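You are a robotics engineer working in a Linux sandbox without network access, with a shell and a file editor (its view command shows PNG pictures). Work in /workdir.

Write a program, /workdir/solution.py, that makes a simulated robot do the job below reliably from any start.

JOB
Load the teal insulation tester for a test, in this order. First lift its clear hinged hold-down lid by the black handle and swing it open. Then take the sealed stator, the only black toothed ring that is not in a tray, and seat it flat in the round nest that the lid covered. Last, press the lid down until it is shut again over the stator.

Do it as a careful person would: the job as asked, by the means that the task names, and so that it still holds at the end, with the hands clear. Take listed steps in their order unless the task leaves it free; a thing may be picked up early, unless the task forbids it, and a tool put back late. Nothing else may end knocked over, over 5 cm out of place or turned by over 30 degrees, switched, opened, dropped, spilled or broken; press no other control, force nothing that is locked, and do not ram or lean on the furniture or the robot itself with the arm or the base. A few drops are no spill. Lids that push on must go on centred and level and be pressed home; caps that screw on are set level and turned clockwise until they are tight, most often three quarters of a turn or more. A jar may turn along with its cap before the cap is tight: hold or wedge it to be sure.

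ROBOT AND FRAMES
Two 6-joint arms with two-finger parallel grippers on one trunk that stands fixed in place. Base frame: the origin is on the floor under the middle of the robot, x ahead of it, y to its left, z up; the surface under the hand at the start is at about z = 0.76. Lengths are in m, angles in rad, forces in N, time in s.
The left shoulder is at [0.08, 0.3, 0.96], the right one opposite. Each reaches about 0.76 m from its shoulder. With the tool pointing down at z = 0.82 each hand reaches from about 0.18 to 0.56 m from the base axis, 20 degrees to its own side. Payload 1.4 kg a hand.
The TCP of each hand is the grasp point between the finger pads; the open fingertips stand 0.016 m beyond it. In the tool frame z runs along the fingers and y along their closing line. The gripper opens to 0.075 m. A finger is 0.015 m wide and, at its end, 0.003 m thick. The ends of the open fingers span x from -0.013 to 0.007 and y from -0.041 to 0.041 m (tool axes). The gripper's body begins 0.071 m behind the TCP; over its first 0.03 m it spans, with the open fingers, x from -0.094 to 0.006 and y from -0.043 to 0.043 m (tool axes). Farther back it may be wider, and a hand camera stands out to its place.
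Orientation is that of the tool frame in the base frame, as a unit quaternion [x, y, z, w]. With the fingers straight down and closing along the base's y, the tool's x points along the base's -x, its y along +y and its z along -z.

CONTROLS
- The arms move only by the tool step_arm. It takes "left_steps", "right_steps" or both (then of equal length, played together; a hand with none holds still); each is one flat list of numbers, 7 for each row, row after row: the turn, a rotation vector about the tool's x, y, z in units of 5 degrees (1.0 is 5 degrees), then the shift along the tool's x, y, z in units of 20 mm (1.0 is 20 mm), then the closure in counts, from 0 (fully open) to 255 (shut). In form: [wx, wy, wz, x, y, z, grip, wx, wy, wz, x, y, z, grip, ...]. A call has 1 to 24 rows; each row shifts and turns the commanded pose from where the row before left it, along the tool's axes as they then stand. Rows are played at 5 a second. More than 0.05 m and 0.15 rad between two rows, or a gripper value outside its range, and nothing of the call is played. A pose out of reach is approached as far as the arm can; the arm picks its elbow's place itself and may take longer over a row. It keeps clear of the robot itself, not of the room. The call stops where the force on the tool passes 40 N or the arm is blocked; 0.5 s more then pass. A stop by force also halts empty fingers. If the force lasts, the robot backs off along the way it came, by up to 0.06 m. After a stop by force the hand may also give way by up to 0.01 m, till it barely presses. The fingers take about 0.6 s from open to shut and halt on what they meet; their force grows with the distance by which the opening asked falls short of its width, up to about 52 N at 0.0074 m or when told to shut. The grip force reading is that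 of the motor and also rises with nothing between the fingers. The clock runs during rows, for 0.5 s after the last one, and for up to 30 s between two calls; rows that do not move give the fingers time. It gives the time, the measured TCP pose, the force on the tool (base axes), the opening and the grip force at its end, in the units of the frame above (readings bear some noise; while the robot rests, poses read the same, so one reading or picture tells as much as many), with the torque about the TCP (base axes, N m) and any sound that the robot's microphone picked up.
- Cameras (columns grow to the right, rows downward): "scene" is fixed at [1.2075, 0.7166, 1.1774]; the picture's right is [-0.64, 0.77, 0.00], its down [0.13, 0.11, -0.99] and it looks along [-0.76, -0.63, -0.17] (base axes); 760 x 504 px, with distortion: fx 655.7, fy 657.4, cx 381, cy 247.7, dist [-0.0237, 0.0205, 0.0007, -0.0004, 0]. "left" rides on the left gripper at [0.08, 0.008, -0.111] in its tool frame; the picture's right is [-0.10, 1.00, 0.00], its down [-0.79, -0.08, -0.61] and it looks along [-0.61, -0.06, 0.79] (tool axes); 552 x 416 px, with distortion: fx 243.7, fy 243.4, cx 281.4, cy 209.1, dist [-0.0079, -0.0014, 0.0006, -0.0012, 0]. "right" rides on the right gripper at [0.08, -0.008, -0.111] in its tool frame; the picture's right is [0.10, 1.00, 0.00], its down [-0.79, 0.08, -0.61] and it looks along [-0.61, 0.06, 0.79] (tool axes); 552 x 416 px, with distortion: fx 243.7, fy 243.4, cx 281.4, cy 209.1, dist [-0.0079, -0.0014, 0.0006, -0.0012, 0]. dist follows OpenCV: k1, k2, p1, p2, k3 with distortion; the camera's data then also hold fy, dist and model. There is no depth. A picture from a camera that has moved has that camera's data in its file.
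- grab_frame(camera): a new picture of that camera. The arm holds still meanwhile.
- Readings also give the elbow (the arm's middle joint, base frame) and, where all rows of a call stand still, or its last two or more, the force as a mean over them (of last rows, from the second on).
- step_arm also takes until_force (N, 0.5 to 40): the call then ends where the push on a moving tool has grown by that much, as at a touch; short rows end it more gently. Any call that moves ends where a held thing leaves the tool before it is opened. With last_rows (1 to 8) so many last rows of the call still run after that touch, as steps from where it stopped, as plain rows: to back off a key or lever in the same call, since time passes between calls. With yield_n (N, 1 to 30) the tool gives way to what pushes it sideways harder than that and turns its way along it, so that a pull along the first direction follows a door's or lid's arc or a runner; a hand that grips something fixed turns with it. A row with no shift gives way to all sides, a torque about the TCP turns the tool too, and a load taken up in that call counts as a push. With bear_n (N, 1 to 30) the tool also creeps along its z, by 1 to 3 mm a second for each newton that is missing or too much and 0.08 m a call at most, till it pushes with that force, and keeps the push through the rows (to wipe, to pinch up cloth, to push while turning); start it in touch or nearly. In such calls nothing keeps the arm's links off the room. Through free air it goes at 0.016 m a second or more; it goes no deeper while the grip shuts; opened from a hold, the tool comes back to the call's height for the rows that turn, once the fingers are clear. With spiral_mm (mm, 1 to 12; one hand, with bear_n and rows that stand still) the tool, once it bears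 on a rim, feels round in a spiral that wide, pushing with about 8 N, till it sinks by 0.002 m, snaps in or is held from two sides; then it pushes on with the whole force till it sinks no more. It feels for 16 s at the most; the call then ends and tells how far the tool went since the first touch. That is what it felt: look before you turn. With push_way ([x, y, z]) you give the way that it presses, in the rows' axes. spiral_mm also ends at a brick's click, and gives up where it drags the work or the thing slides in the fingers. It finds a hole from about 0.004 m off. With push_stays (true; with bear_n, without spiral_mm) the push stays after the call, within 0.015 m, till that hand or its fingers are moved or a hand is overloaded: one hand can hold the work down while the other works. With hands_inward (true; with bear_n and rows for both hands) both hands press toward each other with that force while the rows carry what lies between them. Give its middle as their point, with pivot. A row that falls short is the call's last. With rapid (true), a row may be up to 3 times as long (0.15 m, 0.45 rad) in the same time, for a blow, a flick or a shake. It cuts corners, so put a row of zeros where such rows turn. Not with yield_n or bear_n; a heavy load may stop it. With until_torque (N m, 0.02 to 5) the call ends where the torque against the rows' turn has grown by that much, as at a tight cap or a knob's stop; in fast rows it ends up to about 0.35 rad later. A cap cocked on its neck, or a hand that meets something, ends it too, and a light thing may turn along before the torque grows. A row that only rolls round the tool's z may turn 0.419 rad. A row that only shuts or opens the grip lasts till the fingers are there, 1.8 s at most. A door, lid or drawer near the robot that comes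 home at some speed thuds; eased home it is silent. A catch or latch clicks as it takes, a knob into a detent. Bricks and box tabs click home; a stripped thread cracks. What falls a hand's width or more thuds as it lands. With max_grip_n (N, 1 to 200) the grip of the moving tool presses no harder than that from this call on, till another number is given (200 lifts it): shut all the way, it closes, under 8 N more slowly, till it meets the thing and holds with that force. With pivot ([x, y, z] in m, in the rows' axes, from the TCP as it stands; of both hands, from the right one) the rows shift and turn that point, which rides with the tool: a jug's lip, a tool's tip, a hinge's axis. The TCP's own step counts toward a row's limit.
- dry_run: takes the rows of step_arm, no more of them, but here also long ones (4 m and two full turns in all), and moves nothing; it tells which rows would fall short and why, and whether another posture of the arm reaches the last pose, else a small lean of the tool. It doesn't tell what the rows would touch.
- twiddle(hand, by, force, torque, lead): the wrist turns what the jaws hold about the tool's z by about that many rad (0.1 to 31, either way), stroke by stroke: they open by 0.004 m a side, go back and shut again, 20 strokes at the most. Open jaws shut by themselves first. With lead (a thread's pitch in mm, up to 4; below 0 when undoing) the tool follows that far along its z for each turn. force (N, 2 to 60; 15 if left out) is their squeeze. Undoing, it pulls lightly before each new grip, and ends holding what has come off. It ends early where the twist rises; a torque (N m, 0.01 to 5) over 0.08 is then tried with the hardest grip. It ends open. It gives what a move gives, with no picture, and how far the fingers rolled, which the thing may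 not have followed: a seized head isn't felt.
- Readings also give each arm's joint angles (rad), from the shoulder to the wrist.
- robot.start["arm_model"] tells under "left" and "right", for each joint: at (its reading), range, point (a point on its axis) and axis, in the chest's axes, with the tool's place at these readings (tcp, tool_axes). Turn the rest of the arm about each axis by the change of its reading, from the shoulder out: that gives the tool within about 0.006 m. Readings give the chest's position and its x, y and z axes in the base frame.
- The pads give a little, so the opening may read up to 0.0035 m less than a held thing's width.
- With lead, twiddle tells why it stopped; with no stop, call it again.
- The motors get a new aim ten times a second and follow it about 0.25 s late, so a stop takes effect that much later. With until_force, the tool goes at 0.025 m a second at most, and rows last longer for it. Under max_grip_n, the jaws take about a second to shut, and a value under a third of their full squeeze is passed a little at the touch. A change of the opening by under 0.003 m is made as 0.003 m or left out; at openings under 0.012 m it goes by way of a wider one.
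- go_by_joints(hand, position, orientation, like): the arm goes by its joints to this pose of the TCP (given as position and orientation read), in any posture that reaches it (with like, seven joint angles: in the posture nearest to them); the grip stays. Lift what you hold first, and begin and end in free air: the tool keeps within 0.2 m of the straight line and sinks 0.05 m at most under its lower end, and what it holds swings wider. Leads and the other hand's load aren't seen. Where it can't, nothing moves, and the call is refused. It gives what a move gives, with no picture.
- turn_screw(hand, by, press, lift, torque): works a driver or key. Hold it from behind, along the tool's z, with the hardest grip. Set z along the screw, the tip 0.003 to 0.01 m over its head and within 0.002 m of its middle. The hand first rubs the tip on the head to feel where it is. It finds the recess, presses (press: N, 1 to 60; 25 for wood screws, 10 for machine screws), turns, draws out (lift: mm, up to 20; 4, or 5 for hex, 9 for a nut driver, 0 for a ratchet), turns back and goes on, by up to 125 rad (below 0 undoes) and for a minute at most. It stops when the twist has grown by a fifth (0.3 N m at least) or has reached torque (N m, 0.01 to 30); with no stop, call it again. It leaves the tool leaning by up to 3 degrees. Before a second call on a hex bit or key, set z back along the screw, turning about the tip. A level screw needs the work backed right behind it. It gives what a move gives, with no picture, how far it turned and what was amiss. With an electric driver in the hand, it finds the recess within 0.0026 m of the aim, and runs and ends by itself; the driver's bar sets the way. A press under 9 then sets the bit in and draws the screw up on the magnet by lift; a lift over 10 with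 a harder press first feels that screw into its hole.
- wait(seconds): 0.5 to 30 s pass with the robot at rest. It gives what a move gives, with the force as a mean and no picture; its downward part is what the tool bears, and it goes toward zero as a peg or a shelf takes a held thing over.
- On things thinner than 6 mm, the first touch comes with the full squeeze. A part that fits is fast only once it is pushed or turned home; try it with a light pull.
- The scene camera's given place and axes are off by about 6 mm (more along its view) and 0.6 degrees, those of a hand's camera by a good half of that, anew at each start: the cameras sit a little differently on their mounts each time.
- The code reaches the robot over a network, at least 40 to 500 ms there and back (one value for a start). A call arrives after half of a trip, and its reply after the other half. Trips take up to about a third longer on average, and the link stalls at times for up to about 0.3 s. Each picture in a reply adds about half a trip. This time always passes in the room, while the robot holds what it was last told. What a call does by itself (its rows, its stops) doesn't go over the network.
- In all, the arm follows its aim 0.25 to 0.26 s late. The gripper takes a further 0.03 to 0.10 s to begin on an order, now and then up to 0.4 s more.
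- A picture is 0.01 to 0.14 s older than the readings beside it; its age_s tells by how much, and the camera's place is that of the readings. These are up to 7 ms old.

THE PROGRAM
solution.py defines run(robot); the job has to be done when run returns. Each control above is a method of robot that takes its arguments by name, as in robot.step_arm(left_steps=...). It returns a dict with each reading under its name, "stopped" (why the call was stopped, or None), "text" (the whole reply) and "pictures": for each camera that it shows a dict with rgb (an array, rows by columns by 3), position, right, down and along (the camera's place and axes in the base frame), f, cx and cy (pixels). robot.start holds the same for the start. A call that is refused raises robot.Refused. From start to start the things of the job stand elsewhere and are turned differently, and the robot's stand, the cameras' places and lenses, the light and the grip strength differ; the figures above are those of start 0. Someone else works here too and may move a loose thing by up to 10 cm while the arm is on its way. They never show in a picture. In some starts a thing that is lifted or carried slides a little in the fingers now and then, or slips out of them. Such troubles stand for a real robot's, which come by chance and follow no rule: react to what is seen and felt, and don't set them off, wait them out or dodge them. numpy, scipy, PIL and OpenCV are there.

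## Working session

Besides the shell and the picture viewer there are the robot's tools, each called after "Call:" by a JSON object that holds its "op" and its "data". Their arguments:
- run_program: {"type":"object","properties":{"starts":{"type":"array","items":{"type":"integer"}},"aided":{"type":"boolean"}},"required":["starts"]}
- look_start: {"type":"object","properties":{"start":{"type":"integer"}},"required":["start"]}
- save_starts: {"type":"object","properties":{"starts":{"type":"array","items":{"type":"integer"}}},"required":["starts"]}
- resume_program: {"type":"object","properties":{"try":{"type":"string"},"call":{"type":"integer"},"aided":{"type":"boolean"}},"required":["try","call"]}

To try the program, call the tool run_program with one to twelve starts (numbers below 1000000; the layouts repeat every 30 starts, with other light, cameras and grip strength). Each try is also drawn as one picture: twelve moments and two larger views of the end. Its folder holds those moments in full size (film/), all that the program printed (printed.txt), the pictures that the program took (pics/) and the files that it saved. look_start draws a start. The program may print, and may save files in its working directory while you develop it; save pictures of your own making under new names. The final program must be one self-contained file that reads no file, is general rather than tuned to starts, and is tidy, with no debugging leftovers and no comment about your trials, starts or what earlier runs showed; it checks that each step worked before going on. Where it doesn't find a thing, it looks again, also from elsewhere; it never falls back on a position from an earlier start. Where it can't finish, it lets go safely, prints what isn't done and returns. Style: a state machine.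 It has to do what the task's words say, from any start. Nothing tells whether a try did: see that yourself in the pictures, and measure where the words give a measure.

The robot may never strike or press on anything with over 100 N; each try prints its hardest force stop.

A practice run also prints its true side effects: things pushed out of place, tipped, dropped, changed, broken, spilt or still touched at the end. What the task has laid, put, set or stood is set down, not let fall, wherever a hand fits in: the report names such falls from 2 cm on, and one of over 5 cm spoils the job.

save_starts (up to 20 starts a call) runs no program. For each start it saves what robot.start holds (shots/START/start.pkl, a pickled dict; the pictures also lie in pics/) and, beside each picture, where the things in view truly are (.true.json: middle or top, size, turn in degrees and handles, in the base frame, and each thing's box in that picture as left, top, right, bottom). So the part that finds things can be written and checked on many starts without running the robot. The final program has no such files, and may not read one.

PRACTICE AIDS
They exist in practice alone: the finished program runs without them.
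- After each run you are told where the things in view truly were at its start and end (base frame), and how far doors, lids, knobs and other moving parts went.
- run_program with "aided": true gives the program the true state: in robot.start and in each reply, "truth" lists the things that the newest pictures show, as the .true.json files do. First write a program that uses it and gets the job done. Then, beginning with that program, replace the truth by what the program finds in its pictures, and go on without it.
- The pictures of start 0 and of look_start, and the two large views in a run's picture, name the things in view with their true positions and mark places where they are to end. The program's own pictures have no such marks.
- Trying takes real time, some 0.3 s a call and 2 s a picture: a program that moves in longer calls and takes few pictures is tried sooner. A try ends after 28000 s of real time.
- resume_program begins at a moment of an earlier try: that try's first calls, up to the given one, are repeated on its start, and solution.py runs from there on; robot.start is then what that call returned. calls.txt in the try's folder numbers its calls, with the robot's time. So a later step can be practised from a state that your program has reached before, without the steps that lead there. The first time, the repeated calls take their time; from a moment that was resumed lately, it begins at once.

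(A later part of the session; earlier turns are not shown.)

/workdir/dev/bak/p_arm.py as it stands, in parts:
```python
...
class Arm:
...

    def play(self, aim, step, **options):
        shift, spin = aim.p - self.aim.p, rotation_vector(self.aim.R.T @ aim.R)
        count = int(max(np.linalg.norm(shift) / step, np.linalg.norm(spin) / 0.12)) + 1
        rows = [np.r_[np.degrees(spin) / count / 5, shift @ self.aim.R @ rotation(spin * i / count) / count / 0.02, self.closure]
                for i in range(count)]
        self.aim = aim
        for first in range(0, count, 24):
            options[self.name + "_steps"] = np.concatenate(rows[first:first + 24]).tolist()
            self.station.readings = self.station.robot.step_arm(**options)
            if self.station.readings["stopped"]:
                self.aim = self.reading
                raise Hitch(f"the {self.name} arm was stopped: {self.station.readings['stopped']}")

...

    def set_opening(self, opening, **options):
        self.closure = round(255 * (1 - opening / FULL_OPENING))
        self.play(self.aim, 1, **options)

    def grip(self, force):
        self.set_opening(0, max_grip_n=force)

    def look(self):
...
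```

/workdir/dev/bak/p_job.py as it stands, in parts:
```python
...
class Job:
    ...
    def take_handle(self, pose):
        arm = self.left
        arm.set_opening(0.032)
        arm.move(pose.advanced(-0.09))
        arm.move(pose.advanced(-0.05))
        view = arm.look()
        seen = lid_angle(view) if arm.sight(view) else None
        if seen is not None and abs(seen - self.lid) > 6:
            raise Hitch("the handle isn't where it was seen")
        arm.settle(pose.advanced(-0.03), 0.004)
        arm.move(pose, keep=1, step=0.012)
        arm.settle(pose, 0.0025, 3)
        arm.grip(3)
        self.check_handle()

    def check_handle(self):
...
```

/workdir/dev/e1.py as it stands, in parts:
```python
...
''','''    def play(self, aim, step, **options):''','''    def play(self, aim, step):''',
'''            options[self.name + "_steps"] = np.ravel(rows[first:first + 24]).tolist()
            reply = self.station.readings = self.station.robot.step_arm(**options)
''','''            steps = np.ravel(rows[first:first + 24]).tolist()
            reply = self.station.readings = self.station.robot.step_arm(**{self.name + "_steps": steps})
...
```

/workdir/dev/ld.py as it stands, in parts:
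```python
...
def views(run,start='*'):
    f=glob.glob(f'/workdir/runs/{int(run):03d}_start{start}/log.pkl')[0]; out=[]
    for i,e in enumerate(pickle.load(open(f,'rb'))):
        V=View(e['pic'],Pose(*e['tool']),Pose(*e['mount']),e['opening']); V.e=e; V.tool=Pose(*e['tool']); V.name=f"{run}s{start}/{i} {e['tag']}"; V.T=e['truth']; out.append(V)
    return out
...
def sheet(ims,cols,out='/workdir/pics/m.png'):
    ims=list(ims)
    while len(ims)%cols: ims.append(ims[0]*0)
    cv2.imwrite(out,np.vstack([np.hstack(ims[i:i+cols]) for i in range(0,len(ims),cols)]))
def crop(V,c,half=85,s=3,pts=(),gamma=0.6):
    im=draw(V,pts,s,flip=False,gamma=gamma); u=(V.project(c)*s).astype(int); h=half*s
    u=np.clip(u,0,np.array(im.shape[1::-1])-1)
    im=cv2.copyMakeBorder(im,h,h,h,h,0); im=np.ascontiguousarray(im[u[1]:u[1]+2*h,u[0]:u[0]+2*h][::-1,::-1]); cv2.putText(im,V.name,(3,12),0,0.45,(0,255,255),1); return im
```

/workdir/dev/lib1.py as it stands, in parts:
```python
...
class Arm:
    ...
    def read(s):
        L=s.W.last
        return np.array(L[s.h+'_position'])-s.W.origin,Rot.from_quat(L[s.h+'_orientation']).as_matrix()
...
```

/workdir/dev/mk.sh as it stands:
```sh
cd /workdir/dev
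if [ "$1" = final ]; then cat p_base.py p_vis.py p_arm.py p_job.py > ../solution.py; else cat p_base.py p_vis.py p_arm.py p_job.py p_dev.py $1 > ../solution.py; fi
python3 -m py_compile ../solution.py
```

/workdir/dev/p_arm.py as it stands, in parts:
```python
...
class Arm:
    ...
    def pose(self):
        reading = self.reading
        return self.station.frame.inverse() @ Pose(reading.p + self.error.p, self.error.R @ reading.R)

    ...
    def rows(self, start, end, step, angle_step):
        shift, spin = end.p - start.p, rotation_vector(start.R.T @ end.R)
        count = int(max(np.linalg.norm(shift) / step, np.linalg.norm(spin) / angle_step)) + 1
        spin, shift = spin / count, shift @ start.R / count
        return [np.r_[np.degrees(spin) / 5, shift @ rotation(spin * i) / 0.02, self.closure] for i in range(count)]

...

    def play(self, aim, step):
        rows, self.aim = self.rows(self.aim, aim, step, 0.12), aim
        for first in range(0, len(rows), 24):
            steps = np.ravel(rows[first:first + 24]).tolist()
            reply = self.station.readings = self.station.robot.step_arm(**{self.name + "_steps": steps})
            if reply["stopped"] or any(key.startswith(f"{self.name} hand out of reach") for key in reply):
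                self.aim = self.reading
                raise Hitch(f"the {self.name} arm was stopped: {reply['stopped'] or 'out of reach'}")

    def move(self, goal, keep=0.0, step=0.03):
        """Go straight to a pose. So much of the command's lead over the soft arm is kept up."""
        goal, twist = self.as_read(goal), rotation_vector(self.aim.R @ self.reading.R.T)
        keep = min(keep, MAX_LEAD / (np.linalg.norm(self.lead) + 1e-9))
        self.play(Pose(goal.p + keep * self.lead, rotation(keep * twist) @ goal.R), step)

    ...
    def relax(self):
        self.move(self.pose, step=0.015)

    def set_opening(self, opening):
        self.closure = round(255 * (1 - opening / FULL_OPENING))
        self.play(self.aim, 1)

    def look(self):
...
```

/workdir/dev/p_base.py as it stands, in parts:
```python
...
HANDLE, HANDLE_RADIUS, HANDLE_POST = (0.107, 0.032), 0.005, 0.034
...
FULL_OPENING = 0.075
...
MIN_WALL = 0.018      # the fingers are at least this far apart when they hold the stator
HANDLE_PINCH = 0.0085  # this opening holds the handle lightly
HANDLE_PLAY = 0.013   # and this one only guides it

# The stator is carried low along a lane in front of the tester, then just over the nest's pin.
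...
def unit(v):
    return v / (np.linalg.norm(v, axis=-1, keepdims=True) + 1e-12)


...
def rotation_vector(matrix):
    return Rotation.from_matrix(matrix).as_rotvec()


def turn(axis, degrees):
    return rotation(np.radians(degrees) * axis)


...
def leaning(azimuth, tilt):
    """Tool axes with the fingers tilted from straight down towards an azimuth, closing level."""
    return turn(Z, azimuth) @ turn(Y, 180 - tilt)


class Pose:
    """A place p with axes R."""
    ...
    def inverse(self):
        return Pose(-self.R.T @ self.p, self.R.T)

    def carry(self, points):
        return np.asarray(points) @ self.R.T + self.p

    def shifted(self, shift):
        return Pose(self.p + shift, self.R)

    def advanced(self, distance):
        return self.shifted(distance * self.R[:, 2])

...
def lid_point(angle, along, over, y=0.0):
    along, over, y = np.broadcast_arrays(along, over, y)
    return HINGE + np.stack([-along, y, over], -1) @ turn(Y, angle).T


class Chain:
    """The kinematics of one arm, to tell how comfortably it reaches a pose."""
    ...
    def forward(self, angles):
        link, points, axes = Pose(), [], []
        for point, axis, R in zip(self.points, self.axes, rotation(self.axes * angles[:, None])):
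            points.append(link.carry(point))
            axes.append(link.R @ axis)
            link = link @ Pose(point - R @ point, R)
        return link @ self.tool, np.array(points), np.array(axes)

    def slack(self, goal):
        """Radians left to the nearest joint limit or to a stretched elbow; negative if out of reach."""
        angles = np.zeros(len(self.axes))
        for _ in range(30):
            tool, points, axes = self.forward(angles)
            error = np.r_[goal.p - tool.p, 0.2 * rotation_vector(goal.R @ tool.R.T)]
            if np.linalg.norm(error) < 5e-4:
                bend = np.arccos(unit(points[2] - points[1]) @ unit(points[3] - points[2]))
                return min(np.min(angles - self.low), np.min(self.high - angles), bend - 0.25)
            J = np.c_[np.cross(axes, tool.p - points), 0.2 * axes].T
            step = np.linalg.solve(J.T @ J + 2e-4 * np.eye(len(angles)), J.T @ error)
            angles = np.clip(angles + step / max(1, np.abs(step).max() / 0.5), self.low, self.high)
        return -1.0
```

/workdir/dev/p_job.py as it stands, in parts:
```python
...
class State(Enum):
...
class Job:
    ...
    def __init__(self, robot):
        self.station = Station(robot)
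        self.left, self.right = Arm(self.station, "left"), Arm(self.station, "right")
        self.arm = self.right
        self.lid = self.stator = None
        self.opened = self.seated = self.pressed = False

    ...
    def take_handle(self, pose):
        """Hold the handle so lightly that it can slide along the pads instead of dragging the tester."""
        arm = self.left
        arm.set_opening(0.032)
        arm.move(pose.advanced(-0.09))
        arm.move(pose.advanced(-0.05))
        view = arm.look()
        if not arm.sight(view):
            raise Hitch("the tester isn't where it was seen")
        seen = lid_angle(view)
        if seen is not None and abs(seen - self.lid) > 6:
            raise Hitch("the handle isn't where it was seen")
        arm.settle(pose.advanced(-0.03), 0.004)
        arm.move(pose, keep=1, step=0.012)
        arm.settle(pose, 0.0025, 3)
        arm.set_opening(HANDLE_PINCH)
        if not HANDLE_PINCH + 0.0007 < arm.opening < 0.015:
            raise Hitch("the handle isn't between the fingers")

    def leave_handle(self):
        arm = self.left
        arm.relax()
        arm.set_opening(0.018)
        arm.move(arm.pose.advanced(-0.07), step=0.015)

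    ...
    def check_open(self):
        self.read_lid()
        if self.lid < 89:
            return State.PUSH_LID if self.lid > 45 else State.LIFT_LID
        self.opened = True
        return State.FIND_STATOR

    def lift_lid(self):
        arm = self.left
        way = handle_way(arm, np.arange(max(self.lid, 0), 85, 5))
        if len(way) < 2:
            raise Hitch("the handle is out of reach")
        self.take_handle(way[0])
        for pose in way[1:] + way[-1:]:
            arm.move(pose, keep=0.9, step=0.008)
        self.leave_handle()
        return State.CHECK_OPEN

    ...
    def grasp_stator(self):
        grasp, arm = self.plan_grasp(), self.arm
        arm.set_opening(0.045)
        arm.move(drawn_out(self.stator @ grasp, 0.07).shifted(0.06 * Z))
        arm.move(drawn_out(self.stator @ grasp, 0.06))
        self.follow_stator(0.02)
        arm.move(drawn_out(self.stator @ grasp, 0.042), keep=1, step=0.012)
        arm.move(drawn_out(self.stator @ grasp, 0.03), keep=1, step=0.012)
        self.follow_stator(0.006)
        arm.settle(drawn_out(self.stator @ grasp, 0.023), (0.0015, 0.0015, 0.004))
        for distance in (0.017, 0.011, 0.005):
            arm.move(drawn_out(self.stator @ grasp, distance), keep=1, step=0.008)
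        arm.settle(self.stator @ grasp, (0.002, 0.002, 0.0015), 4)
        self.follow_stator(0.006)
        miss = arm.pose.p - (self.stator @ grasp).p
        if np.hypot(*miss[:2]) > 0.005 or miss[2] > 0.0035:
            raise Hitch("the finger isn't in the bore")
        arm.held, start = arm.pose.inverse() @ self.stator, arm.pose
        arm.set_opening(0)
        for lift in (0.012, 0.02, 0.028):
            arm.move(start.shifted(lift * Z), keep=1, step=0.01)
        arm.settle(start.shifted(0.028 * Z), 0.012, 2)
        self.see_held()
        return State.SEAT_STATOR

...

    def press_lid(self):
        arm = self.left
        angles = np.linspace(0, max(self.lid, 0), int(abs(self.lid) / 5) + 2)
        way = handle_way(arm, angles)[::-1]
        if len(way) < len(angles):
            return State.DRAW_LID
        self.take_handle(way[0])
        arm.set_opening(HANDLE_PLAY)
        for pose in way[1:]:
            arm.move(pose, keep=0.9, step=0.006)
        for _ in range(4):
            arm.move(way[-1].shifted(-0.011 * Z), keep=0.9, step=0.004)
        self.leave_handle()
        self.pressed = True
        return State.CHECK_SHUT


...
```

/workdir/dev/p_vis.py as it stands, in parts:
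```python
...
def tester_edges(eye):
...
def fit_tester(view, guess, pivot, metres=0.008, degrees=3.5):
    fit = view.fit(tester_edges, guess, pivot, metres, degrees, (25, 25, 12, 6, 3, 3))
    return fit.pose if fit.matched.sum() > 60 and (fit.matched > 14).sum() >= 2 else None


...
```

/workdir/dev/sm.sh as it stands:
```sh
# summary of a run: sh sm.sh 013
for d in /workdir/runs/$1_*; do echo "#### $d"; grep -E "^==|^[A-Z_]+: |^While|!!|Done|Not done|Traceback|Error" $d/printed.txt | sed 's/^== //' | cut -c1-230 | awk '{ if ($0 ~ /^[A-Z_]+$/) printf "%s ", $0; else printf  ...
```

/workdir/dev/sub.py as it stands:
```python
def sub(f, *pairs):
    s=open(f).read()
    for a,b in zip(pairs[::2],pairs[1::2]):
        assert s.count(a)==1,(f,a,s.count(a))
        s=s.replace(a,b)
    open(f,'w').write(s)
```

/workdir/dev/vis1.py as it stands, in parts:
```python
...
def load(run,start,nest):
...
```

```bash
cd /workdir/dev && cat > b3.py <<'E'
exec(open('p_base.py').read())
import pickle
np.set_printoptions(precision=2,suppress=True,linewidth=170)
S=pickle.load(open('/workdir/shots/0/start.pkl','rb'))
C=Chain(S['arm_model']['left'],Pose(S['chest position'],np.transpose(S['chest axes'])))
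print(C.low,C.high,np.array(S['arm_model']['left']['range']))
def ik(goal):
    angles=np.zeros(6)
    for _ in range(60):
        tool, points, axes = C.forward(angles)
        error = np.r_[goal.p - tool.p, 0.2 * rotation_vector(goal.R @ tool.R.T)]
        if np.linalg.norm(error) < 5e-4:
            bend = np.arccos(unit(points[2] - points[1]) @ unit(points[3] - points[2]))
            return np.r_[np.minimum(angles-C.low,C.high-angles),bend-0.25]
        J = np.c_[np.cross(axes, tool.p - points), 0.2 * axes].T
        step = np.linalg.solve(J.T @ J + 2e-4 * np.eye(6), J.T @ error)
        angles = angles + step / max(1, np.abs(step).max() / 0.5)
def hp(angle,tilt,sw): return Pose(lid_point(angle, *HANDLE, -0.012), leaning(0, tilt) @ turn(Z, -90) @ turn(Y, sw))
if __name__=='__main__':
  for nx,ny in ((0.495,0.015),(0.495,0.115),(0.545,0.015),(0.595,0.015),(0.595,0.115)):
    print(nx,ny)
    for a in (45,60,70,80):
        for sw in (15,30,45):
            p=hp(a,103-a,sw); m=ik(p.shifted((nx,ny,0)))
            print('   ',a,sw,m if m is None else (m.argmin(),m.min().round(2)),end=' |')
        print()
E
python3 b3.py
```

```text
[-2.58 -2.   -1.59 -2.58 -1.53 -2.05] [3.02 1.59 1.43 0.49 1.54 2.06] [[-2.58  3.02]
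 [-1.54  2.06]
 [ 0.    0.  ]
 [ 0.03  3.05]
 [-1.54  1.54]
 [ 0.03  3.11]
 [-2.06  2.06]]
0.495 0.015
    45 15 (np.int64(5), np.float64(0.19)) |    45 30 (np.int64(5), np.float64(0.25)) |    45 45 (np.int64(5), np.float64(0.27)) |
    60 15 (np.int64(5), np.float64(0.12)) |    60 30 (np.int64(5), np.float64(0.18)) |    60 45 (np.int64(5), np.float64(0.2)) |
    70 15 (np.int64(5), np.float64(0.1)) |    70 30 (np.int64(5), np.float64(0.15)) |    70 45 (np.int64(5), np.float64(0.17)) |
    80 15 (np.int64(5), np.float64(0.09)) |    80 30 (np.int64(5), np.float64(0.14)) |    80 45 (np.int64(5), np.float64(0.15)) |
0.495 0.115
    45 15 (np.int64(5), np.float64(0.32)) |    45 30 (np.int64(5), np.float64(0.37)) |    45 45 (np.int64(5), np.float64(0.4)) |
    60 15 (np.int64(5), np.float64(0.28)) |    60 30 (np.int64(5), np.float64(0.34)) |    60 45 (np.int64(5), np.float64(0.38)) |
    70 15 (np.int64(5), np.float64(0.27)) |    70 30 (np.int64(5), np.float64(0.33)) |    70 45 (np.int64(5), np.float64(0.37)) |
    80 15 (np.int64(5), np.float64(0.27)) |    80 30 (np.int64(5), np.float64(0.33)) |    80 45 (np.int64(5), np.float64(0.37)) |
0.545 0.015
    45 15 (np.int64(5), np.float64(0.22)) |    45 30 (np.int64(5), np.float64(0.27)) |    45 45 (np.int64(5), np.float64(0.29)) |
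    60 15 (np.int64(5), np.float64(0.16)) |    60 30 (np.int64(5), np.float64(0.21)) |    60 45 (np.int64(5), np.float64(0.23)) |
    70 15 (np.int64(5), np.float64(0.14)) |    70 30 (np.int64(5), np.float64(0.18)) |    70 45 (np.int64(5), np.float64(0.2)) |
    80 15 None |    80 30 None |    80 45 (np.int64(6), np.float64(-0.08)) |
0.595 0.015
    45 15 (np.int64(5), np.float64(0.25)) |    45 30 (np.int64(5), np.float64(0.29)) |    45 45 (np.int64(5), np.float64(0.31)) |
    60 15 (np.int64(5), np.float64(0.19)) |    60 30 (np.int64(5), np.float64(0.23)) |    60 45 (np.int64(5), np.float64(0.25)) |
    70 15 None |    70 30 None |    70 45 None |
    80 15 None |    80 30 None |    80 45 None |
0.595 0.115
    45 15 (np.int64(5), np.float64(0.35)) |    45 30 (np.int64(5), np.float64(0.39)) |    45 45 (np.int64(5), np.float64(0.42)) |
    60 15 (np.int64(5), np.float64(0.32)) |    60 30 (np.int64(5), np.float64(0.37)) |    60 45 (np.int64(5), np.float64(0.4)) |
    70 15 (np.int64(6), np.float64(0.18)) |    70 30 (np.int64(6), np.float64(0.22)) |    70 45 (np.int64(6), np.float64(0.08)) |
    80 15 None |    80 30 None |    80 45 None |
```

```bash
cd /workdir/dev && cat > e2.py <<'E'
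from sub import sub
sub('p_arm.py','''    def set_opening(self, opening):
        self.closure = round(255 * (1 - opening / FULL_OPENING))
        self.play(self.aim, 1)
''','''    def set_opening(self, opening, **options):
        self.closure = round(255 * (1 - opening / FULL_OPENING))
        self.play(self.aim, 1, **options)

    def grip(self, force):
        self.set_opening(0, max_grip_n=force)
''','''    def play(self, aim, step):''','''    def play(self, aim, step, **options):''',
'''            steps = np.ravel(rows[first:first + 24]).tolist()
            reply = self.station.readings = self.station.robot.step_arm(**{self.name + "_steps": steps})
''','''            options[self.name + "_steps"] = np.ravel(rows[first:first + 24]).tolist()
            reply = self.station.readings = self.station.robot.step_arm(**options)
''')
sub('p_job.py','''        arm.set_opening(HANDLE_PINCH)
        if not HANDLE_PINCH + 0.0007 < arm.opening < 0.015:
''','''        arm.grip(3)
        if not 0.006 < arm.opening < 0.015:
''','''        arm.held, start = arm.pose.inverse() @ self.stator, arm.pose
        arm.set_opening(0)''','''        arm.held, start = arm.pose.inverse() @ self.stator, arm.pose
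        arm.grip(200)''',
'''        """Hold the handle so lightly that it can slide along the pads instead of dragging the tester."""
''','',
'''    def leave_handle(self):
        arm = self.left
        arm.relax()
        arm.set_opening(0.018)
        arm.move(arm.pose.advanced(-0.07), step=0.015)''','''    def leave_handle(self, lead):
        """Let go and back away. An upward lead keeps the sagging hand from drawing the lid down."""
        arm = self.left
        arm.move(arm.pose.shifted(lead * Z), step=0.015)
        arm.set_opening(0.018)
        arm.move(arm.pose.advanced(-0.07), keep=1, step=0.015)''',
'''        if self.lid < 89:
            return State.PUSH_LID if self.lid > 45 else State.LIFT_LID''','''        if self.lid < 89:
            return State.PUSH_LID if self.lid > (30 if self.lifted else 60) else State.LIFT_LID''',
'''        self.leave_handle()
        return State.CHECK_OPEN''','''        self.leave_handle(0.01)
        self.lifted = True
        return State.CHECK_OPEN''',
'''        self.leave_handle()
        self.pressed''','''        self.leave_handle(0)
        self.pressed''',
'self.opened = self.seated = self.pressed = False','self.lifted = self.opened = self.seated = self.pressed = False',
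'''    def press_lid(self):
''','''    def press_lid(self):
        """Guide the handle down between slack fingers, which can't drag the tester, and press it home."""
''','arm.set_opening(HANDLE_PLAY)','arm.set_opening(0.013)')
sub('p_base.py','''HANDLE_PINCH = 0.0085  # this opening holds the handle lightly
HANDLE_PLAY = 0.013   # and this one only guides it
''','',
'''                return min(np.min(angles - self.low), np.min(self.high - angles), bend - 0.25)''',
'''                *joints, roll = np.minimum(angles - self.low, self.high - angles)
                return min(*joints, 2.5 * roll, bend - 0.25)''',
'''        """Radians left to the nearest joint limit or to a stretched elbow; negative if out of reach."""''',
'''        """Radians left to the nearest joint limit or to a stretched elbow; negative if out of reach.

        The wrist's roll bears no weight and needs less room than the other joints.
        """''')
E
python3 e2.py && sh mk.sh
```

```text
(no output)
```

Call:
{"op": "run_program", "data": {"starts": [10,0,2], "aided": true}}

```text
start 10: the program ran to its end; ended at 175 s after 154 calls; force stops 0; side effects: none; picture: runs/015_start10/film.png
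truly, at the start (base frame, m): tester lid middle [0.492, 0.015, 0.847], turned to -0.0 degrees (shut 0.0, open 95.0); sealed stator middle [0.24, -0.169, 0.773], turned -38.0 degrees; tester nest top [0.495, 0.015, 0.812], turned -90.0 degrees; ink pad middle [0.435, 0.315, 0.768], turned -90.0 degrees; marker pen middle [0.42, 0.185, 0.769], turned -8.0 degrees; rubber stamp middle [0.26, 0.34, 0.799], turned -86.0 degrees; test button middle [0.46, -0.13, 0.814], slid to -0.0 (shut 0.0, open 0.004); drip pan middle [0.477, -0.44, 0.768], turned -88.0 degrees; pad of batch slips middle [0.275, 0.19, 0.764], turned -86.0 degrees; nozzle cap middle [0.47, -0.5, 0.784], turned -90.0 degrees; rag middle [0.28, -0.472, 0.769], its own corners [[0.2, -0.461, 0.761], [0.206, -0.547, 0.77], [0.368, -0.463, 0.766], [0.347, -0.409, 0.76]], 58% lying open; tester power switch middle [0.508, -0.08, 0.822], turned to -0.0 degrees (shut 0.0, open 50.0); insulation tester cord middle [0.633, 0.22, 0.769]; contact pad middle [0.495, 0.015, 0.837], slid to -0.0 (shut 0.0, open 0.003); parts brush middle [0.67, -0.4, 0.777], turned -82.0 degrees; solvent spray middle [0.705, -0.265, 0.895], turned -82.0 degrees
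truly, at the end (base frame, m): tester lid middle [0.492, 0.015, 0.847], turned to -0.0 degrees (shut 0.0, open 95.0); sealed stator middle [0.495, 0.015, 0.825], turned 41.0 degrees; tester nest top [0.495, 0.015, 0.812], turned -90.0 degrees; rag middle [0.28, -0.472, 0.769], its own corners [[0.2, -0.461, 0.761], [0.206, -0.547, 0.77], [0.368, -0.463, 0.766], [0.347, -0.409, 0.76]], 58% lying open; rubber stamp middle [0.26, 0.34, 0.799], turned -86.0 degrees; ink pad middle [0.435, 0.315, 0.768], turned -90.0 degrees; grooved block middle [0.26, -0.508, 0.765], turned -63.0 degrees; nozzle cap middle [0.47, -0.5, 0.784], turned -90.0 degrees; drip pan middle [0.477, -0.44, 0.768], turned -88.0 degrees; marker pen middle [0.42, 0.185, 0.769], turned -8.0 degrees; pad of batch slips middle [0.275, 0.19, 0.764], turned -86.0 degrees; sealant tube middle [0.328, -0.635, 0.77], turned 122.0 degrees; insulation tester plug middle [0.66, 0.333, 0.835], turned 0.0 degrees; insulation tester cord middle [0.633, 0.22, 0.769]; contact pad middle [0.495, 0.015, 0.838], slid to 0.001 (shut 0.0, open 0.003); test button middle [0.46, -0.13, 0.814], slid to -0.0 (shut 0.0, open 0.004)
truly, parts that move: tester lid turns from 0 (shut) to 95 (open) degrees: -0 at the start, -0 to 95 on the way, -0 at the end; test button slides from 0 (shut) to 4 (open) mm: -0 at the start, -0 to -0 on the way, -0 at the end; tester power switch turns from 0 (shut) to 50 (open) degrees: -0 at the start, -0 to -0 on the way, -0 at the end; contact pad slides from 0 (shut) to 3 (open) mm: -0 at the start, -0 to 1 on the way, 1 at the end; solvent spray trigger turns from 0 (shut) to 20 (open) degrees: -0 at the start, -0 to -0 on the way, -0 at the end
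1.9] err [ 0.3 -0.2 -5.7] [ 0.1  0.7 -0.1] lead [-1.4 -0.4  4.2] w 0.0128 0.3 F [ 6 -2 -1] 
press_lid:1046   l t154 k0.9 pos [-14.8 -12.2 920.7] err [-0.6 -0.2 -0.3] [0.4 0.3 0.2] lead [-0.7 -0.2  4.1] w 0.0128 0.1 F [ 5 -1 -1] 
press_lid:1046   l t155 k0.9 pos [-19.1 -12.4 916.1] err [ 0.5 -0.4  2.2] [-0.3 -0.5  0. ] lead [-1.1  0.2  1.5] w 0.0128 0.0 F [ 3 -1  0] 
press_lid:1046   l t156 k0.9 pos [-23.8 -11.4 910.4] err [0.6 0.6 4. ] [-0.1 -0.1  0. ] lead [-1.5 -0.4 -2.6] w 0.0128 0.0 F [ 2 -1  1] 
press_lid:1046   l t157 k0.9 pos [-27.7 -12.6 902.8] err [ 0.8 -0.6  4.2] [-0.2 -0.4 -0. ] lead [-2.2  0.2 -6.6] w 0.0128 0.1 F [1 0 2] 
press_lid:1046   l t159 k0.9 pos [-31.6 -11.4 890.9] err [0.5 0.6 0.5] [-0.4 -0.2  0.1] lead [-2.5 -0.4 -6.4] w 0.0128 0.3 F [1 0 4] 
   !! step_arm {'heard': 'click'}
press_lid:1046   l t160 k0.9 pos [-36.7 -12.2 880.7] err [-1.7 -0.2 -1.3] [ 0.3  0.6 -0.4] lead [-0.5 -0.2 -4.4] w 0.0128 0.0 F [1 1 2] 
press_lid:1048   l t161 k0.9 pos [-33.4 -13.4 875.8] err [ 1.6 -1.4  4.8] [-0.3 -1.   0. ] lead [-2.   1.2 -8.8] w 0.0128 0.1 F [0 0 4] 
press_lid:1048   l t162 k0.9 pos [-32.7 -12.8 875.8] err [ 2.3 -0.8  4.8] [-0.4 -0.9  0.1] lead [ -4.1   1.9 -12.7] w 0.013 1.3 F [-1  1  0] 
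press_lid:1048   l t163 k0.9 pos [-33.  -13.1 875.7] err [ 2.  -1.1  4.7] [-0.4 -0.9  0.1] lead [ -5.6   2.8 -16.1] w 0.013 0.9 F [ 1 -1  2] 
press_lid:1048   l t164 k0.9 pos [-32.9 -13.  875.6] err [ 2.1 -1.   4.6] [-0.7 -0.9  0.2] lead [ -7.1   3.5 -19.1] w 0.013 1.0 F [ 1 -1  2] 
leave_handle:818 l t165 k0.0 pos [-32.8 -13.8 876.6] err [ 0.1 -0.8  1. ] [ 0.1 -0.1 -0.1] lead [-0.1  0.8 -1. ] w 0.0128 0.1 F [ 4 -3 -2] 
leave_handle:819 opening 0.018 -> 0.0178 0.0 pos [-32.2 -12.9 876.5] 
leave_handle:820 l t167 k1 pos [-88.4   2.4 911. ] err [ 1.8 -3.1 -0.1] [-0.2 -0.1 -0.5] lead [-2.5  3.  -0.8] w 0.0178 0.1 F [ 4 -3 -3] 
== CHECK_SHUT
inspections:784  l t171 k0.0 pos [-148.9   36.2  962.7] err [ 1.1  1.2 -2.3] [ 0.1  0.3 -0.1] lead [-1.1 -1.2  2.3] w 0.0178 0.1 F [-4  4 -3] 
inspections:785  opening 0.075 -> 0.075 0.0 pos [-148.8   36.7  963.8] 
   look#19 inspections:786  LID -0.0 ST [  0.   0. 812.] yaw 41.0 tilt 0
      fit tester [12 19 48 22 32] 0.46 [ -2.1  -7.  808.9] tilt 0.4 yaw 359.9
      sight True error [ 4.6 -4.2 -6.5] [ 3.   0.3 -0.6]
      lid 0.0
park:760         l t175 k0.0 pos [-129.3  313.8  976. ] err [ 0.7 -0.7  0.6] [ 0.  -0.4 -0.2] lead [-0.7  0.7 -0.6] w 0.075 0.1 F [-6 -1 -5] 
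Done: the stator is seated and the lid is shut.

start 0: the program ran to its end; ended at 299 s after 192 calls; force stops 0; side effects: none; picture: runs/015_start0/film.png
truly, at the start (base frame, m): tester lid middle [0.542, 0.065, 0.847], turned to -0.0 degrees (shut 0.0, open 95.0); sealed stator middle [0.349, -0.023, 0.773], turned 28.0 degrees; tester nest top [0.545, 0.065, 0.812], turned -90.0 degrees; ink pad middle [0.485, 0.365, 0.768], turned -90.0 degrees; marker pen middle [0.47, 0.235, 0.769], turned -8.0 degrees; pad of batch slips middle [0.325, 0.24, 0.764], turned -86.0 degrees; rubber stamp middle [0.31, 0.39, 0.799], turned -86.0 degrees; rag middle [0.33, -0.422, 0.769], its own corners [[0.25, -0.411, 0.761], [0.256, -0.497, 0.77], [0.418, -0.413, 0.766], [0.397, -0.359, 0.76]], 58% lying open; drip pan middle [0.527, -0.39, 0.768], turned -88.0 degrees; grooved block middle [0.31, -0.458, 0.765], turned -63.0 degrees; nozzle cap middle [0.52, -0.45, 0.784], turned -90.0 degrees; test button middle [0.51, -0.08, 0.814], slid to -0.0 (shut 0.0, open 0.004); contact pad middle [0.545, 0.065, 0.837], slid to -0.0 (shut 0.0, open 0.003); insulation tester cord middle [0.683, 0.27, 0.769]; sealant tube middle [0.378, -0.585, 0.77], turned 122.0 degrees; tester power switch middle [0.558, -0.03, 0.822], turned to -0.0 degrees (shut 0.0, open 50.0)
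truly, at the end (base frame, m): tester lid middle [0.541, 0.065, 0.847], turned to -0.0 degrees (shut 0.0, open 95.0); sealed stator middle [0.545, 0.066, 0.825], turned 42.0 degrees; rag middle [0.33, -0.422, 0.769], its own corners [[0.25, -0.411, 0.761], [0.256, -0.497, 0.77], [0.418, -0.413, 0.766], [0.397, -0.359, 0.76]], 58% lying open; grooved block middle [0.31, -0.458, 0.765], turned -63.0 degrees; rubber stamp middle [0.31, 0.39, 0.799], turned -86.0 degrees; pad of batch slips middle [0.325, 0.24, 0.764], turned -86.0 degrees; sealant tube middle [0.378, -0.585, 0.77], turned 122.0 degrees; ink pad middle [0.485, 0.365, 0.768], turned -90.0 degrees; nozzle cap middle [0.52, -0.45, 0.784], turned -90.0 degrees; marker pen middle [0.47, 0.235, 0.769], turned -8.0 degrees; drip pan middle [0.527, -0.39, 0.768], turned -88.0 degrees; bare stator middle [0.34, -0.754, 0.802], turned -90.0 degrees; contact pad middle [0.545, 0.065, 0.838], slid to 0.001 (shut 0.0, open 0.003); bare stator middle [0.338, -0.756, 0.774], turned -109.0 degrees; bare stator middle [0.448, -0.756, 0.774], turned -58.0 degrees; insulation tester plug middle [0.71, 0.383, 0.835], turned 0.0 degrees
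truly, parts that move: tester lid turns from 0 (shut) to 95 (open) degrees: -0 at the start, -0 to 95 on the way, -0 at the end; test button slides from 0 (shut) to 4 (open) mm: -0 at the start, -0 to -0 on the way, -0 at the end; contact pad slides from 0 (shut) to 3 (open) mm: -0 at the start, -0 to 1 on the way, 1 at the end; tester power switch turns from 0 (shut) to 50 (open) degrees: -0 at the start, -0 to -0 on the way, -0 at the end; solvent spray trigger turns from 0 (shut) to 20 (open) degrees: -0 at the start, -0 to -0 on the way, -0 at the end
.9] err [ 0.2 -0.8  0.4] [-0.   0.   0.4] lead [-1.8  0.3  5.2] w 0.0129 0.0 F [1 0 0] 
press_lid:1046   l t271 k0.9 pos [-14.8 -12.4 920.8] err [ 0.2 -0.4  0.8] [-0.1 -0.1 -0.1] lead [-1.8  0.7  3.9] w 0.0129 0.1 F [ 8 -3  0] 
press_lid:1046   l t272 k0.9 pos [-20.2 -11.7 911.8] err [-0.1  0.3 -1.3] [-0.1  0.1  0. ] lead [-1.6  0.3  4.7] w 0.0129 0.1 F [ 5 -1  0] 
press_lid:1046   l t274 k0.9 pos [-24.6 -12.6 904.8] err [ 0.1 -0.6 -0.9] [0.1 0.4 0.1] lead [-1.6  0.9  5.2] w 0.0129 0.0 F [ 5 -2 -2] 
press_lid:1046   l t275 k0.9 pos [-28.3 -11.8 899.4] err [0.5 0.2 1.3] [ 0.1 -0.1 -0.1] lead [-1.9  0.6  3.4] w 0.0129 0.0 F [ 4  0 -1] 
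press_lid:1046   l t276 k0.9 pos [-31.9 -13.7 900.3] err [ 0.3 -1.7 10.2] [-1.  -1.2 -0.1] lead [-2.   2.2 -7.1] w 0.0129 0.0 F [0 0 2] 
   !! step_arm {'heard': 'click'}
press_lid:1046   l t278 k0.9 pos [-35.6 -12.3 881.5] err [-0.6 -0.3 -0.5] [ 0.1  0.1 -0.1] lead [-1.1  2.3 -5.9] w 0.0129 0.1 F [1 0 3] 
press_lid:1048   l t280 k0.9 pos [-32.6 -13.  878.5] err [ 2.4 -1.   7.5] [-0.4 -1.  -0.1] lead [ -3.4   3.1 -12.9] w 0.0129 0.8 F [-3  1  3] 
press_lid:1048   l t281 k0.9 pos [-32.5 -13.3 878.1] err [ 2.5 -1.3  7.1] [-0.8 -1.4  0. ] lead [ -5.6   4.1 -18.7] w 0.0129 0.1 F [-3  1  5] 
press_lid:1048   l t283 k0.9 pos [-32.6 -13.8 877.9] err [ 2.4 -1.8  6.9] [-0.8 -1.4  0. ] lead [ -7.4   5.5 -23.8] w 0.0129 1.4 F [-2  2  4] 
press_lid:1048   l t284 k0.9 pos [-32.5 -13.6 877.7] err [ 2.5 -1.6  6.7] [-0.9 -1.4  0.2] lead [ -9.1   6.5 -28.2] w 0.0129 1.0 F [-3  2  4] 
leave_handle:818 l t286 k0.0 pos [-32.3 -14.4 879.1] err [ 0.2 -0.8  1.4] [-0.1  0.  -0.1] lead [-0.2  0.8 -1.4] w 0.0129 0.5 F [-1  2  1] 
leave_handle:819 opening 0.018 -> 0.018 0.3 pos [-30.7 -14.6 881.5] 
leave_handle:820 l t289 k1 pos [-88.3   3.  910.7] err [ 1.  -1.2 -4.2] [ 0.4  0.5 -0.2] lead [-2.8  2.2  0.4] w 0.018 0.2 F [ 4 -1 -3] 
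== CHECK_SHUT
inspections:784  l t294 k0.0 pos [-150.8   34.9  956.8] err [-0.8 -0.1 -8.2] [ 0.   1.  -0.2] lead [0.8 0.1 8.2] w 0.018 0.1 F [ 1  0 -3] 
inspections:785  opening 0.075 -> 0.075 0.1 pos [-150.6   34.7  959.9] 
   look#25 inspections:786  LID -0.0 ST [  0.   1. 812.] yaw 42.0 tilt 0
      fit tester [14 18 47 19 31] 0.44 [ -4.1  -1.5 816.1] tilt 1.3 yaw 0.9
      sight True error [ 15.1  -2.2 -17.5] [0.7 4.  0.1]
      lid 0.0
park:760         l t299 k0.0 pos [-189.   268.5  973.8] err [-1.8 -1.1 -1.4] [-0.1 -0.3  0.1] lead [1.8 1.1 1.4] w 0.075 0.0 F [-5 -1 -3] 
Done: the stator is seated and the lid is shut.

start 2: the program ran to its end; ended at 221 s after 157 calls; force stops 0; side effects: none; picture: runs/015_start2/film.png
truly, at the start (base frame, m): tester lid middle [0.592, 0.065, 0.847], turned to -0.0 degrees (shut 0.0, open 95.0); sealed stator middle [0.428, -0.097, 0.773], turned 47.0 degrees; tester nest top [0.595, 0.065, 0.812], turned -90.0 degrees; pad of batch slips middle [0.375, 0.24, 0.764], turned -86.0 degrees; rubber stamp middle [0.36, 0.39, 0.799], turned -86.0 degrees; rag middle [0.38, -0.422, 0.769], its own corners [[0.3, -0.411, 0.761], [0.306, -0.497, 0.77], [0.468, -0.413, 0.766], [0.447, -0.359, 0.76]], 58% lying open; ink pad middle [0.535, 0.365, 0.768], turned -90.0 degrees; marker pen middle [0.52, 0.235, 0.769], turned -8.0 degrees; grooved block middle [0.36, -0.458, 0.765], turned -63.0 degrees; drip pan middle [0.577, -0.39, 0.768], turned -88.0 degrees; test button middle [0.56, -0.08, 0.814], slid to -0.0 (shut 0.0, open 0.004); contact pad middle [0.595, 0.065, 0.837], slid to -0.0 (shut 0.0, open 0.003); sealant tube middle [0.428, -0.585, 0.77], turned 122.0 degrees; tester power switch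 middle [0.608, -0.03, 0.822], turned to -0.0 degrees (shut 0.0, open 50.0); insulation tester cord middle [0.733, 0.27, 0.769]; insulation tester plug middle [0.76, 0.383, 0.835], turned 0.0 degrees
truly, at the end (base frame, m): tester lid middle [0.591, 0.065, 0.847], turned to -0.0 degrees (shut 0.0, open 95.0); sealed stator middle [0.595, 0.065, 0.825], turned 85.0 degrees; tester nest top [0.595, 0.065, 0.812], turned -90.0 degrees; rubber stamp middle [0.36, 0.39, 0.799], turned -86.0 degrees; rag middle [0.38, -0.422, 0.769], its own corners [[0.3, -0.411, 0.761], [0.306, -0.497, 0.77], [0.468, -0.413, 0.766], [0.447, -0.359, 0.76]], 58% lying open; grooved block middle [0.36, -0.458, 0.765], turned -63.0 degrees; pad of batch slips middle [0.375, 0.24, 0.764], turned -86.0 degrees; sealant tube middle [0.428, -0.585, 0.77], turned 122.0 degrees; ink pad middle [0.535, 0.365, 0.768], turned -90.0 degrees; marker pen middle [0.52, 0.235, 0.769], turned -8.0 degrees; nozzle cap middle [0.57, -0.45, 0.784], turned -90.0 degrees; drip pan middle [0.577, -0.39, 0.768], turned -88.0 degrees; bare stator middle [0.39, -0.754, 0.802], turned -90.0 degrees; bare stator middle [0.388, -0.756, 0.774], turned -109.0 degrees; contact pad middle [0.595, 0.065, 0.838], slid to 0.001 (shut 0.0, open 0.003); bare stator middle [0.498, -0.756, 0.774], turned -58.0 degrees
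truly, parts that move: tester lid turns from 0 (shut) to 95 (open) degrees: -0 at the start, -0 to 95 on the way, -0 at the end; test button slides from 0 (shut) to 4 (open) mm: -0 at the start, -0 to -0 on the way, -0 at the end; contact pad slides from 0 (shut) to 3 (open) mm: -0 at the start, -0 to 1 on the way, 1 at the end; tester power switch turns from 0 (shut) to 50 (open) degrees: -0 at the start, -0 to -0 on the way, -0 at the end; solvent spray trigger turns from 0 (shut) to 20 (open) degrees: -0 at the start, -0 to -0 on the way, -0 at the end
 919.8] err [ 1.8 -0.2 -9. ] [0.1 0.5 0.3] lead [-1.  -0.7  7.5] w 0.0126 0.0 F [10 -3  1] 
press_lid:1046   l t195 k0.9 pos [-12.9 -12.5 921.3] err [ 0.4 -0.5 -0.8] [-0.   0.6  0.5] lead [-1.3 -0.1  7.5] w 0.0126 0.1 F [ 7 -3  0] 
press_lid:1046   l t196 k0.9 pos [-19.7 -11.9 913.4] err [-0.8  0.1 -1.4] [-0.1  0.1  0.1] lead [-0.4 -0.1  8.2] w 0.0126 0.1 F [ 6 -1  0] 
press_lid:1046   l t198 k0.9 pos [-24.  -11.5 906.8] err [-0.   0.5 -0.3] [0.2 0.1 0. ] lead [-0.3 -0.6  7.7] w 0.0126 0.0 F [ 6 -2  0] 
press_lid:1046   l t199 k0.9 pos [-28.1 -11.5 898.1] err [ 0.2  0.5 -1. ] [-0.1  0.1 -0.2] lead [-0.5 -1.   7.9] w 0.0126 0.0 F [ 6 -2 -1] 
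press_lid:1046   l t200 k0.9 pos [-31.6 -12.4 894.5] err [ 0.4 -0.4  3.9] [-0.1 -0.2 -0.1] lead [-0.9 -0.5  3.3] w 0.0126 0.1 F [ 4 -1  0] 
press_lid:1046   l t202 k0.9 pos [-33.7 -12.8 892.6] err [ 1.3 -0.8 10.6] [-0.8 -0.9 -0.2] lead [-2.2  0.4 -7.7] w 0.0126 0.1 F [0 0 2] 
   !! step_arm {'heard': 'click'}
press_lid:1048   l t204 k0.9 pos [-32.9 -12.4 876.3] err [ 2.1 -0.4  5.3] [-0.1 -1.1  0.1] lead [ -4.1   0.8 -12.3] w 0.0126 0.3 F [0 0 3] 
press_lid:1048   l t205 k0.9 pos [-33.  -12.9 876.1] err [ 2.  -0.9  5.1] [-0.2 -1.1  0. ] lead [ -5.7   1.7 -16.2] w 0.0128 0.4 F [-2  2  2] 
press_lid:1048   l t206 k0.9 pos [-32.5 -11.6 875.7] err [2.5 0.4 4.7] [-0.3 -1.3  0.2] lead [ -7.6   1.1 -19.3] w 0.0128 0.9 F [0 0 5] 
press_lid:1048   l t207 k0.9 pos [-32.3 -12.  875.7] err [ 2.7 -0.   4.7] [-0.2 -1.   0.1] lead [ -9.6   1.  -22.1] w 0.0128 0.7 F [1 0 2] 
leave_handle:818 l t208 k0.0 pos [-31.5 -11.5 877. ] err [0.8 0.5 1.3] [ 0.2 -0.3 -0.1] lead [-0.8 -0.5 -1.3] w 0.0126 0.2 F [-2  0 -1] 
leave_handle:819 opening 0.018 -> 0.0176 0.1 pos [-31.6 -11.6 876.8] 
leave_handle:820 l t212 k1 pos [-87.2   7.4 906.7] err [ 2.6  1.  -4.5] [ 0.1  0.  -0.3] lead [-3.3 -1.4  3.4] w 0.0176 0.1 F [ 4 -1 -2] 
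== CHECK_SHUT
inspections:784  l t216 k0.0 pos [-150.3   34.8  957.6] err [-0.3 -0.2 -7.4] [ 0.3  0.7 -0.3] lead [0.3 0.2 7.4] w 0.0176 0.1 F [ 1  0 -2] 
inspections:785  opening 0.075 -> 0.075 0.2 pos [-150.5   35.4  958.3] 
   look#19 inspections:786  LID -0.0 ST [  0.   0. 812.] yaw 40.0 tilt 0
      fit tester [ 0 19 15 29 19] 0.3 [-19.9  -5.5 811.2] tilt 1.5 yaw 3.3
      sight True error [18.3  0.3 -7.8] [ 3.7  0.4 -5.3]
      lid 1.5
park:760         l t221 k0.0 pos [-224.4  268.6  973.3] err [ 1.3  2.6 -1.9] [ 0.4 -0.1  0.3] lead [-1.3 -2.6  1.9] w 0.075 0.1 F [-6 -2 -4] 
Done: the stator is seated and the lid is shut.
```

```bash
cd /workdir/dev && sh sm.sh 015; grep -h "LID" ../runs/015*/printed.txt | awk '{printf "%s ", $0 ~ /inspections/ ? $(NF>0?4:4) : ""}' ; cat > b4.py <<'E'
exec(open('ld.py').read())
ims=[]
for run,st,i in ((15,2,19),(15,0,25),(15,10,19),(14,26,19)):
    V=views(run,st)[i]
    pts=[(e.points,(0,0,255)) for e in tester_edges(V.camera.p)]
    T=fit_tester(V,Pose(),V.tool.p)
    pts+=[(T.carry(e.points),(0,255,0)) for e in tester_edges(T.inverse().carry(V.camera.p))]
    ims.append(crop(V,np.array([0.03,-0.055,0.84]),half=125,s=3,pts=pts,gamma=0.8)[100:])
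sheet(ims,2)
E
python3 b4.py
```

```text
#### /workdir/runs/015_start0
FIND_TESTER CHECK_OPEN 
     !! dry_run {'every row is in reach': ''}
LIFT_LID CHECK_OPEN PUSH_LID CHECK_OPEN FIND_STATOR GRASP_STATOR 
     !! step_arm {'stopped in row 2 (left hand)': 'the held thing left the tool; the commanded pose is now the measured one'}

  GRASP_STATOR: the left arm was stopped: stopped in row 2 (left hand): the held thing left the tool; the commanded pose is now the measured one
FIND_STATOR GRASP_STATOR 
  GRASP_STATOR: the stator isn't where it was seen
FIND_STATOR GRASP_STATOR SEAT_STATOR CHECK_SEAT CHECK_SHUT DRAW_LID CHECK_SHUT PRESS_LID 
     !! step_arm {'heard': 'click'}
CHECK_SHUT 
  Done: the stator is seated and the lid is shut.
   look#25 inspections:786  LID -0.0 ST [  0.   1. 812.] yaw 42.0 tilt 0
#### /workdir/runs/015_start10
FIND_TESTER CHECK_OPEN 
     !! dry_run {'every row is in reach': ''}
LIFT_LID CHECK_OPEN PUSH_LID CHECK_OPEN FIND_STATOR GRASP_STATOR SEAT_STATOR CHECK_SEAT CHECK_SHUT DRAW_LID CHECK_SHUT PRESS_LID 
     !! step_arm {'heard': 'click'}
CHECK_SHUT 
  Done: the stator is seated and the lid is shut.
   look#19 inspections:786  LID -0.0 ST [  0.   0. 812.] yaw 41.0 tilt 0
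#### /workdir/runs/015_start2
FIND_TESTER CHECK_OPEN 
     !! dry_run {'every row is in reach': ''}
LIFT_LID CHECK_OPEN PUSH_LID CHECK_OPEN FIND_STATOR GRASP_STATOR SEAT_STATOR CHECK_SEAT CHECK_SHUT DRAW_LID CHECK_SHUT PRESS_LID 
     !! step_arm {'heard': 'click'}
CHECK_SHUT 
  Done: the stator is seated and the lid is shut.
   look#19 inspections:786  LID -0.0 ST [  0.   0. 812.] yaw 40.0 tilt 0
 -0.0   72.3  95.0                 95.0 95.0  35.1   -0.0  -0.0   76.4  95.0           95.0 95.0  35.5   -0.0  -0.0   62.9  95.0           95.0 95.0  32.6   -0.0 
```

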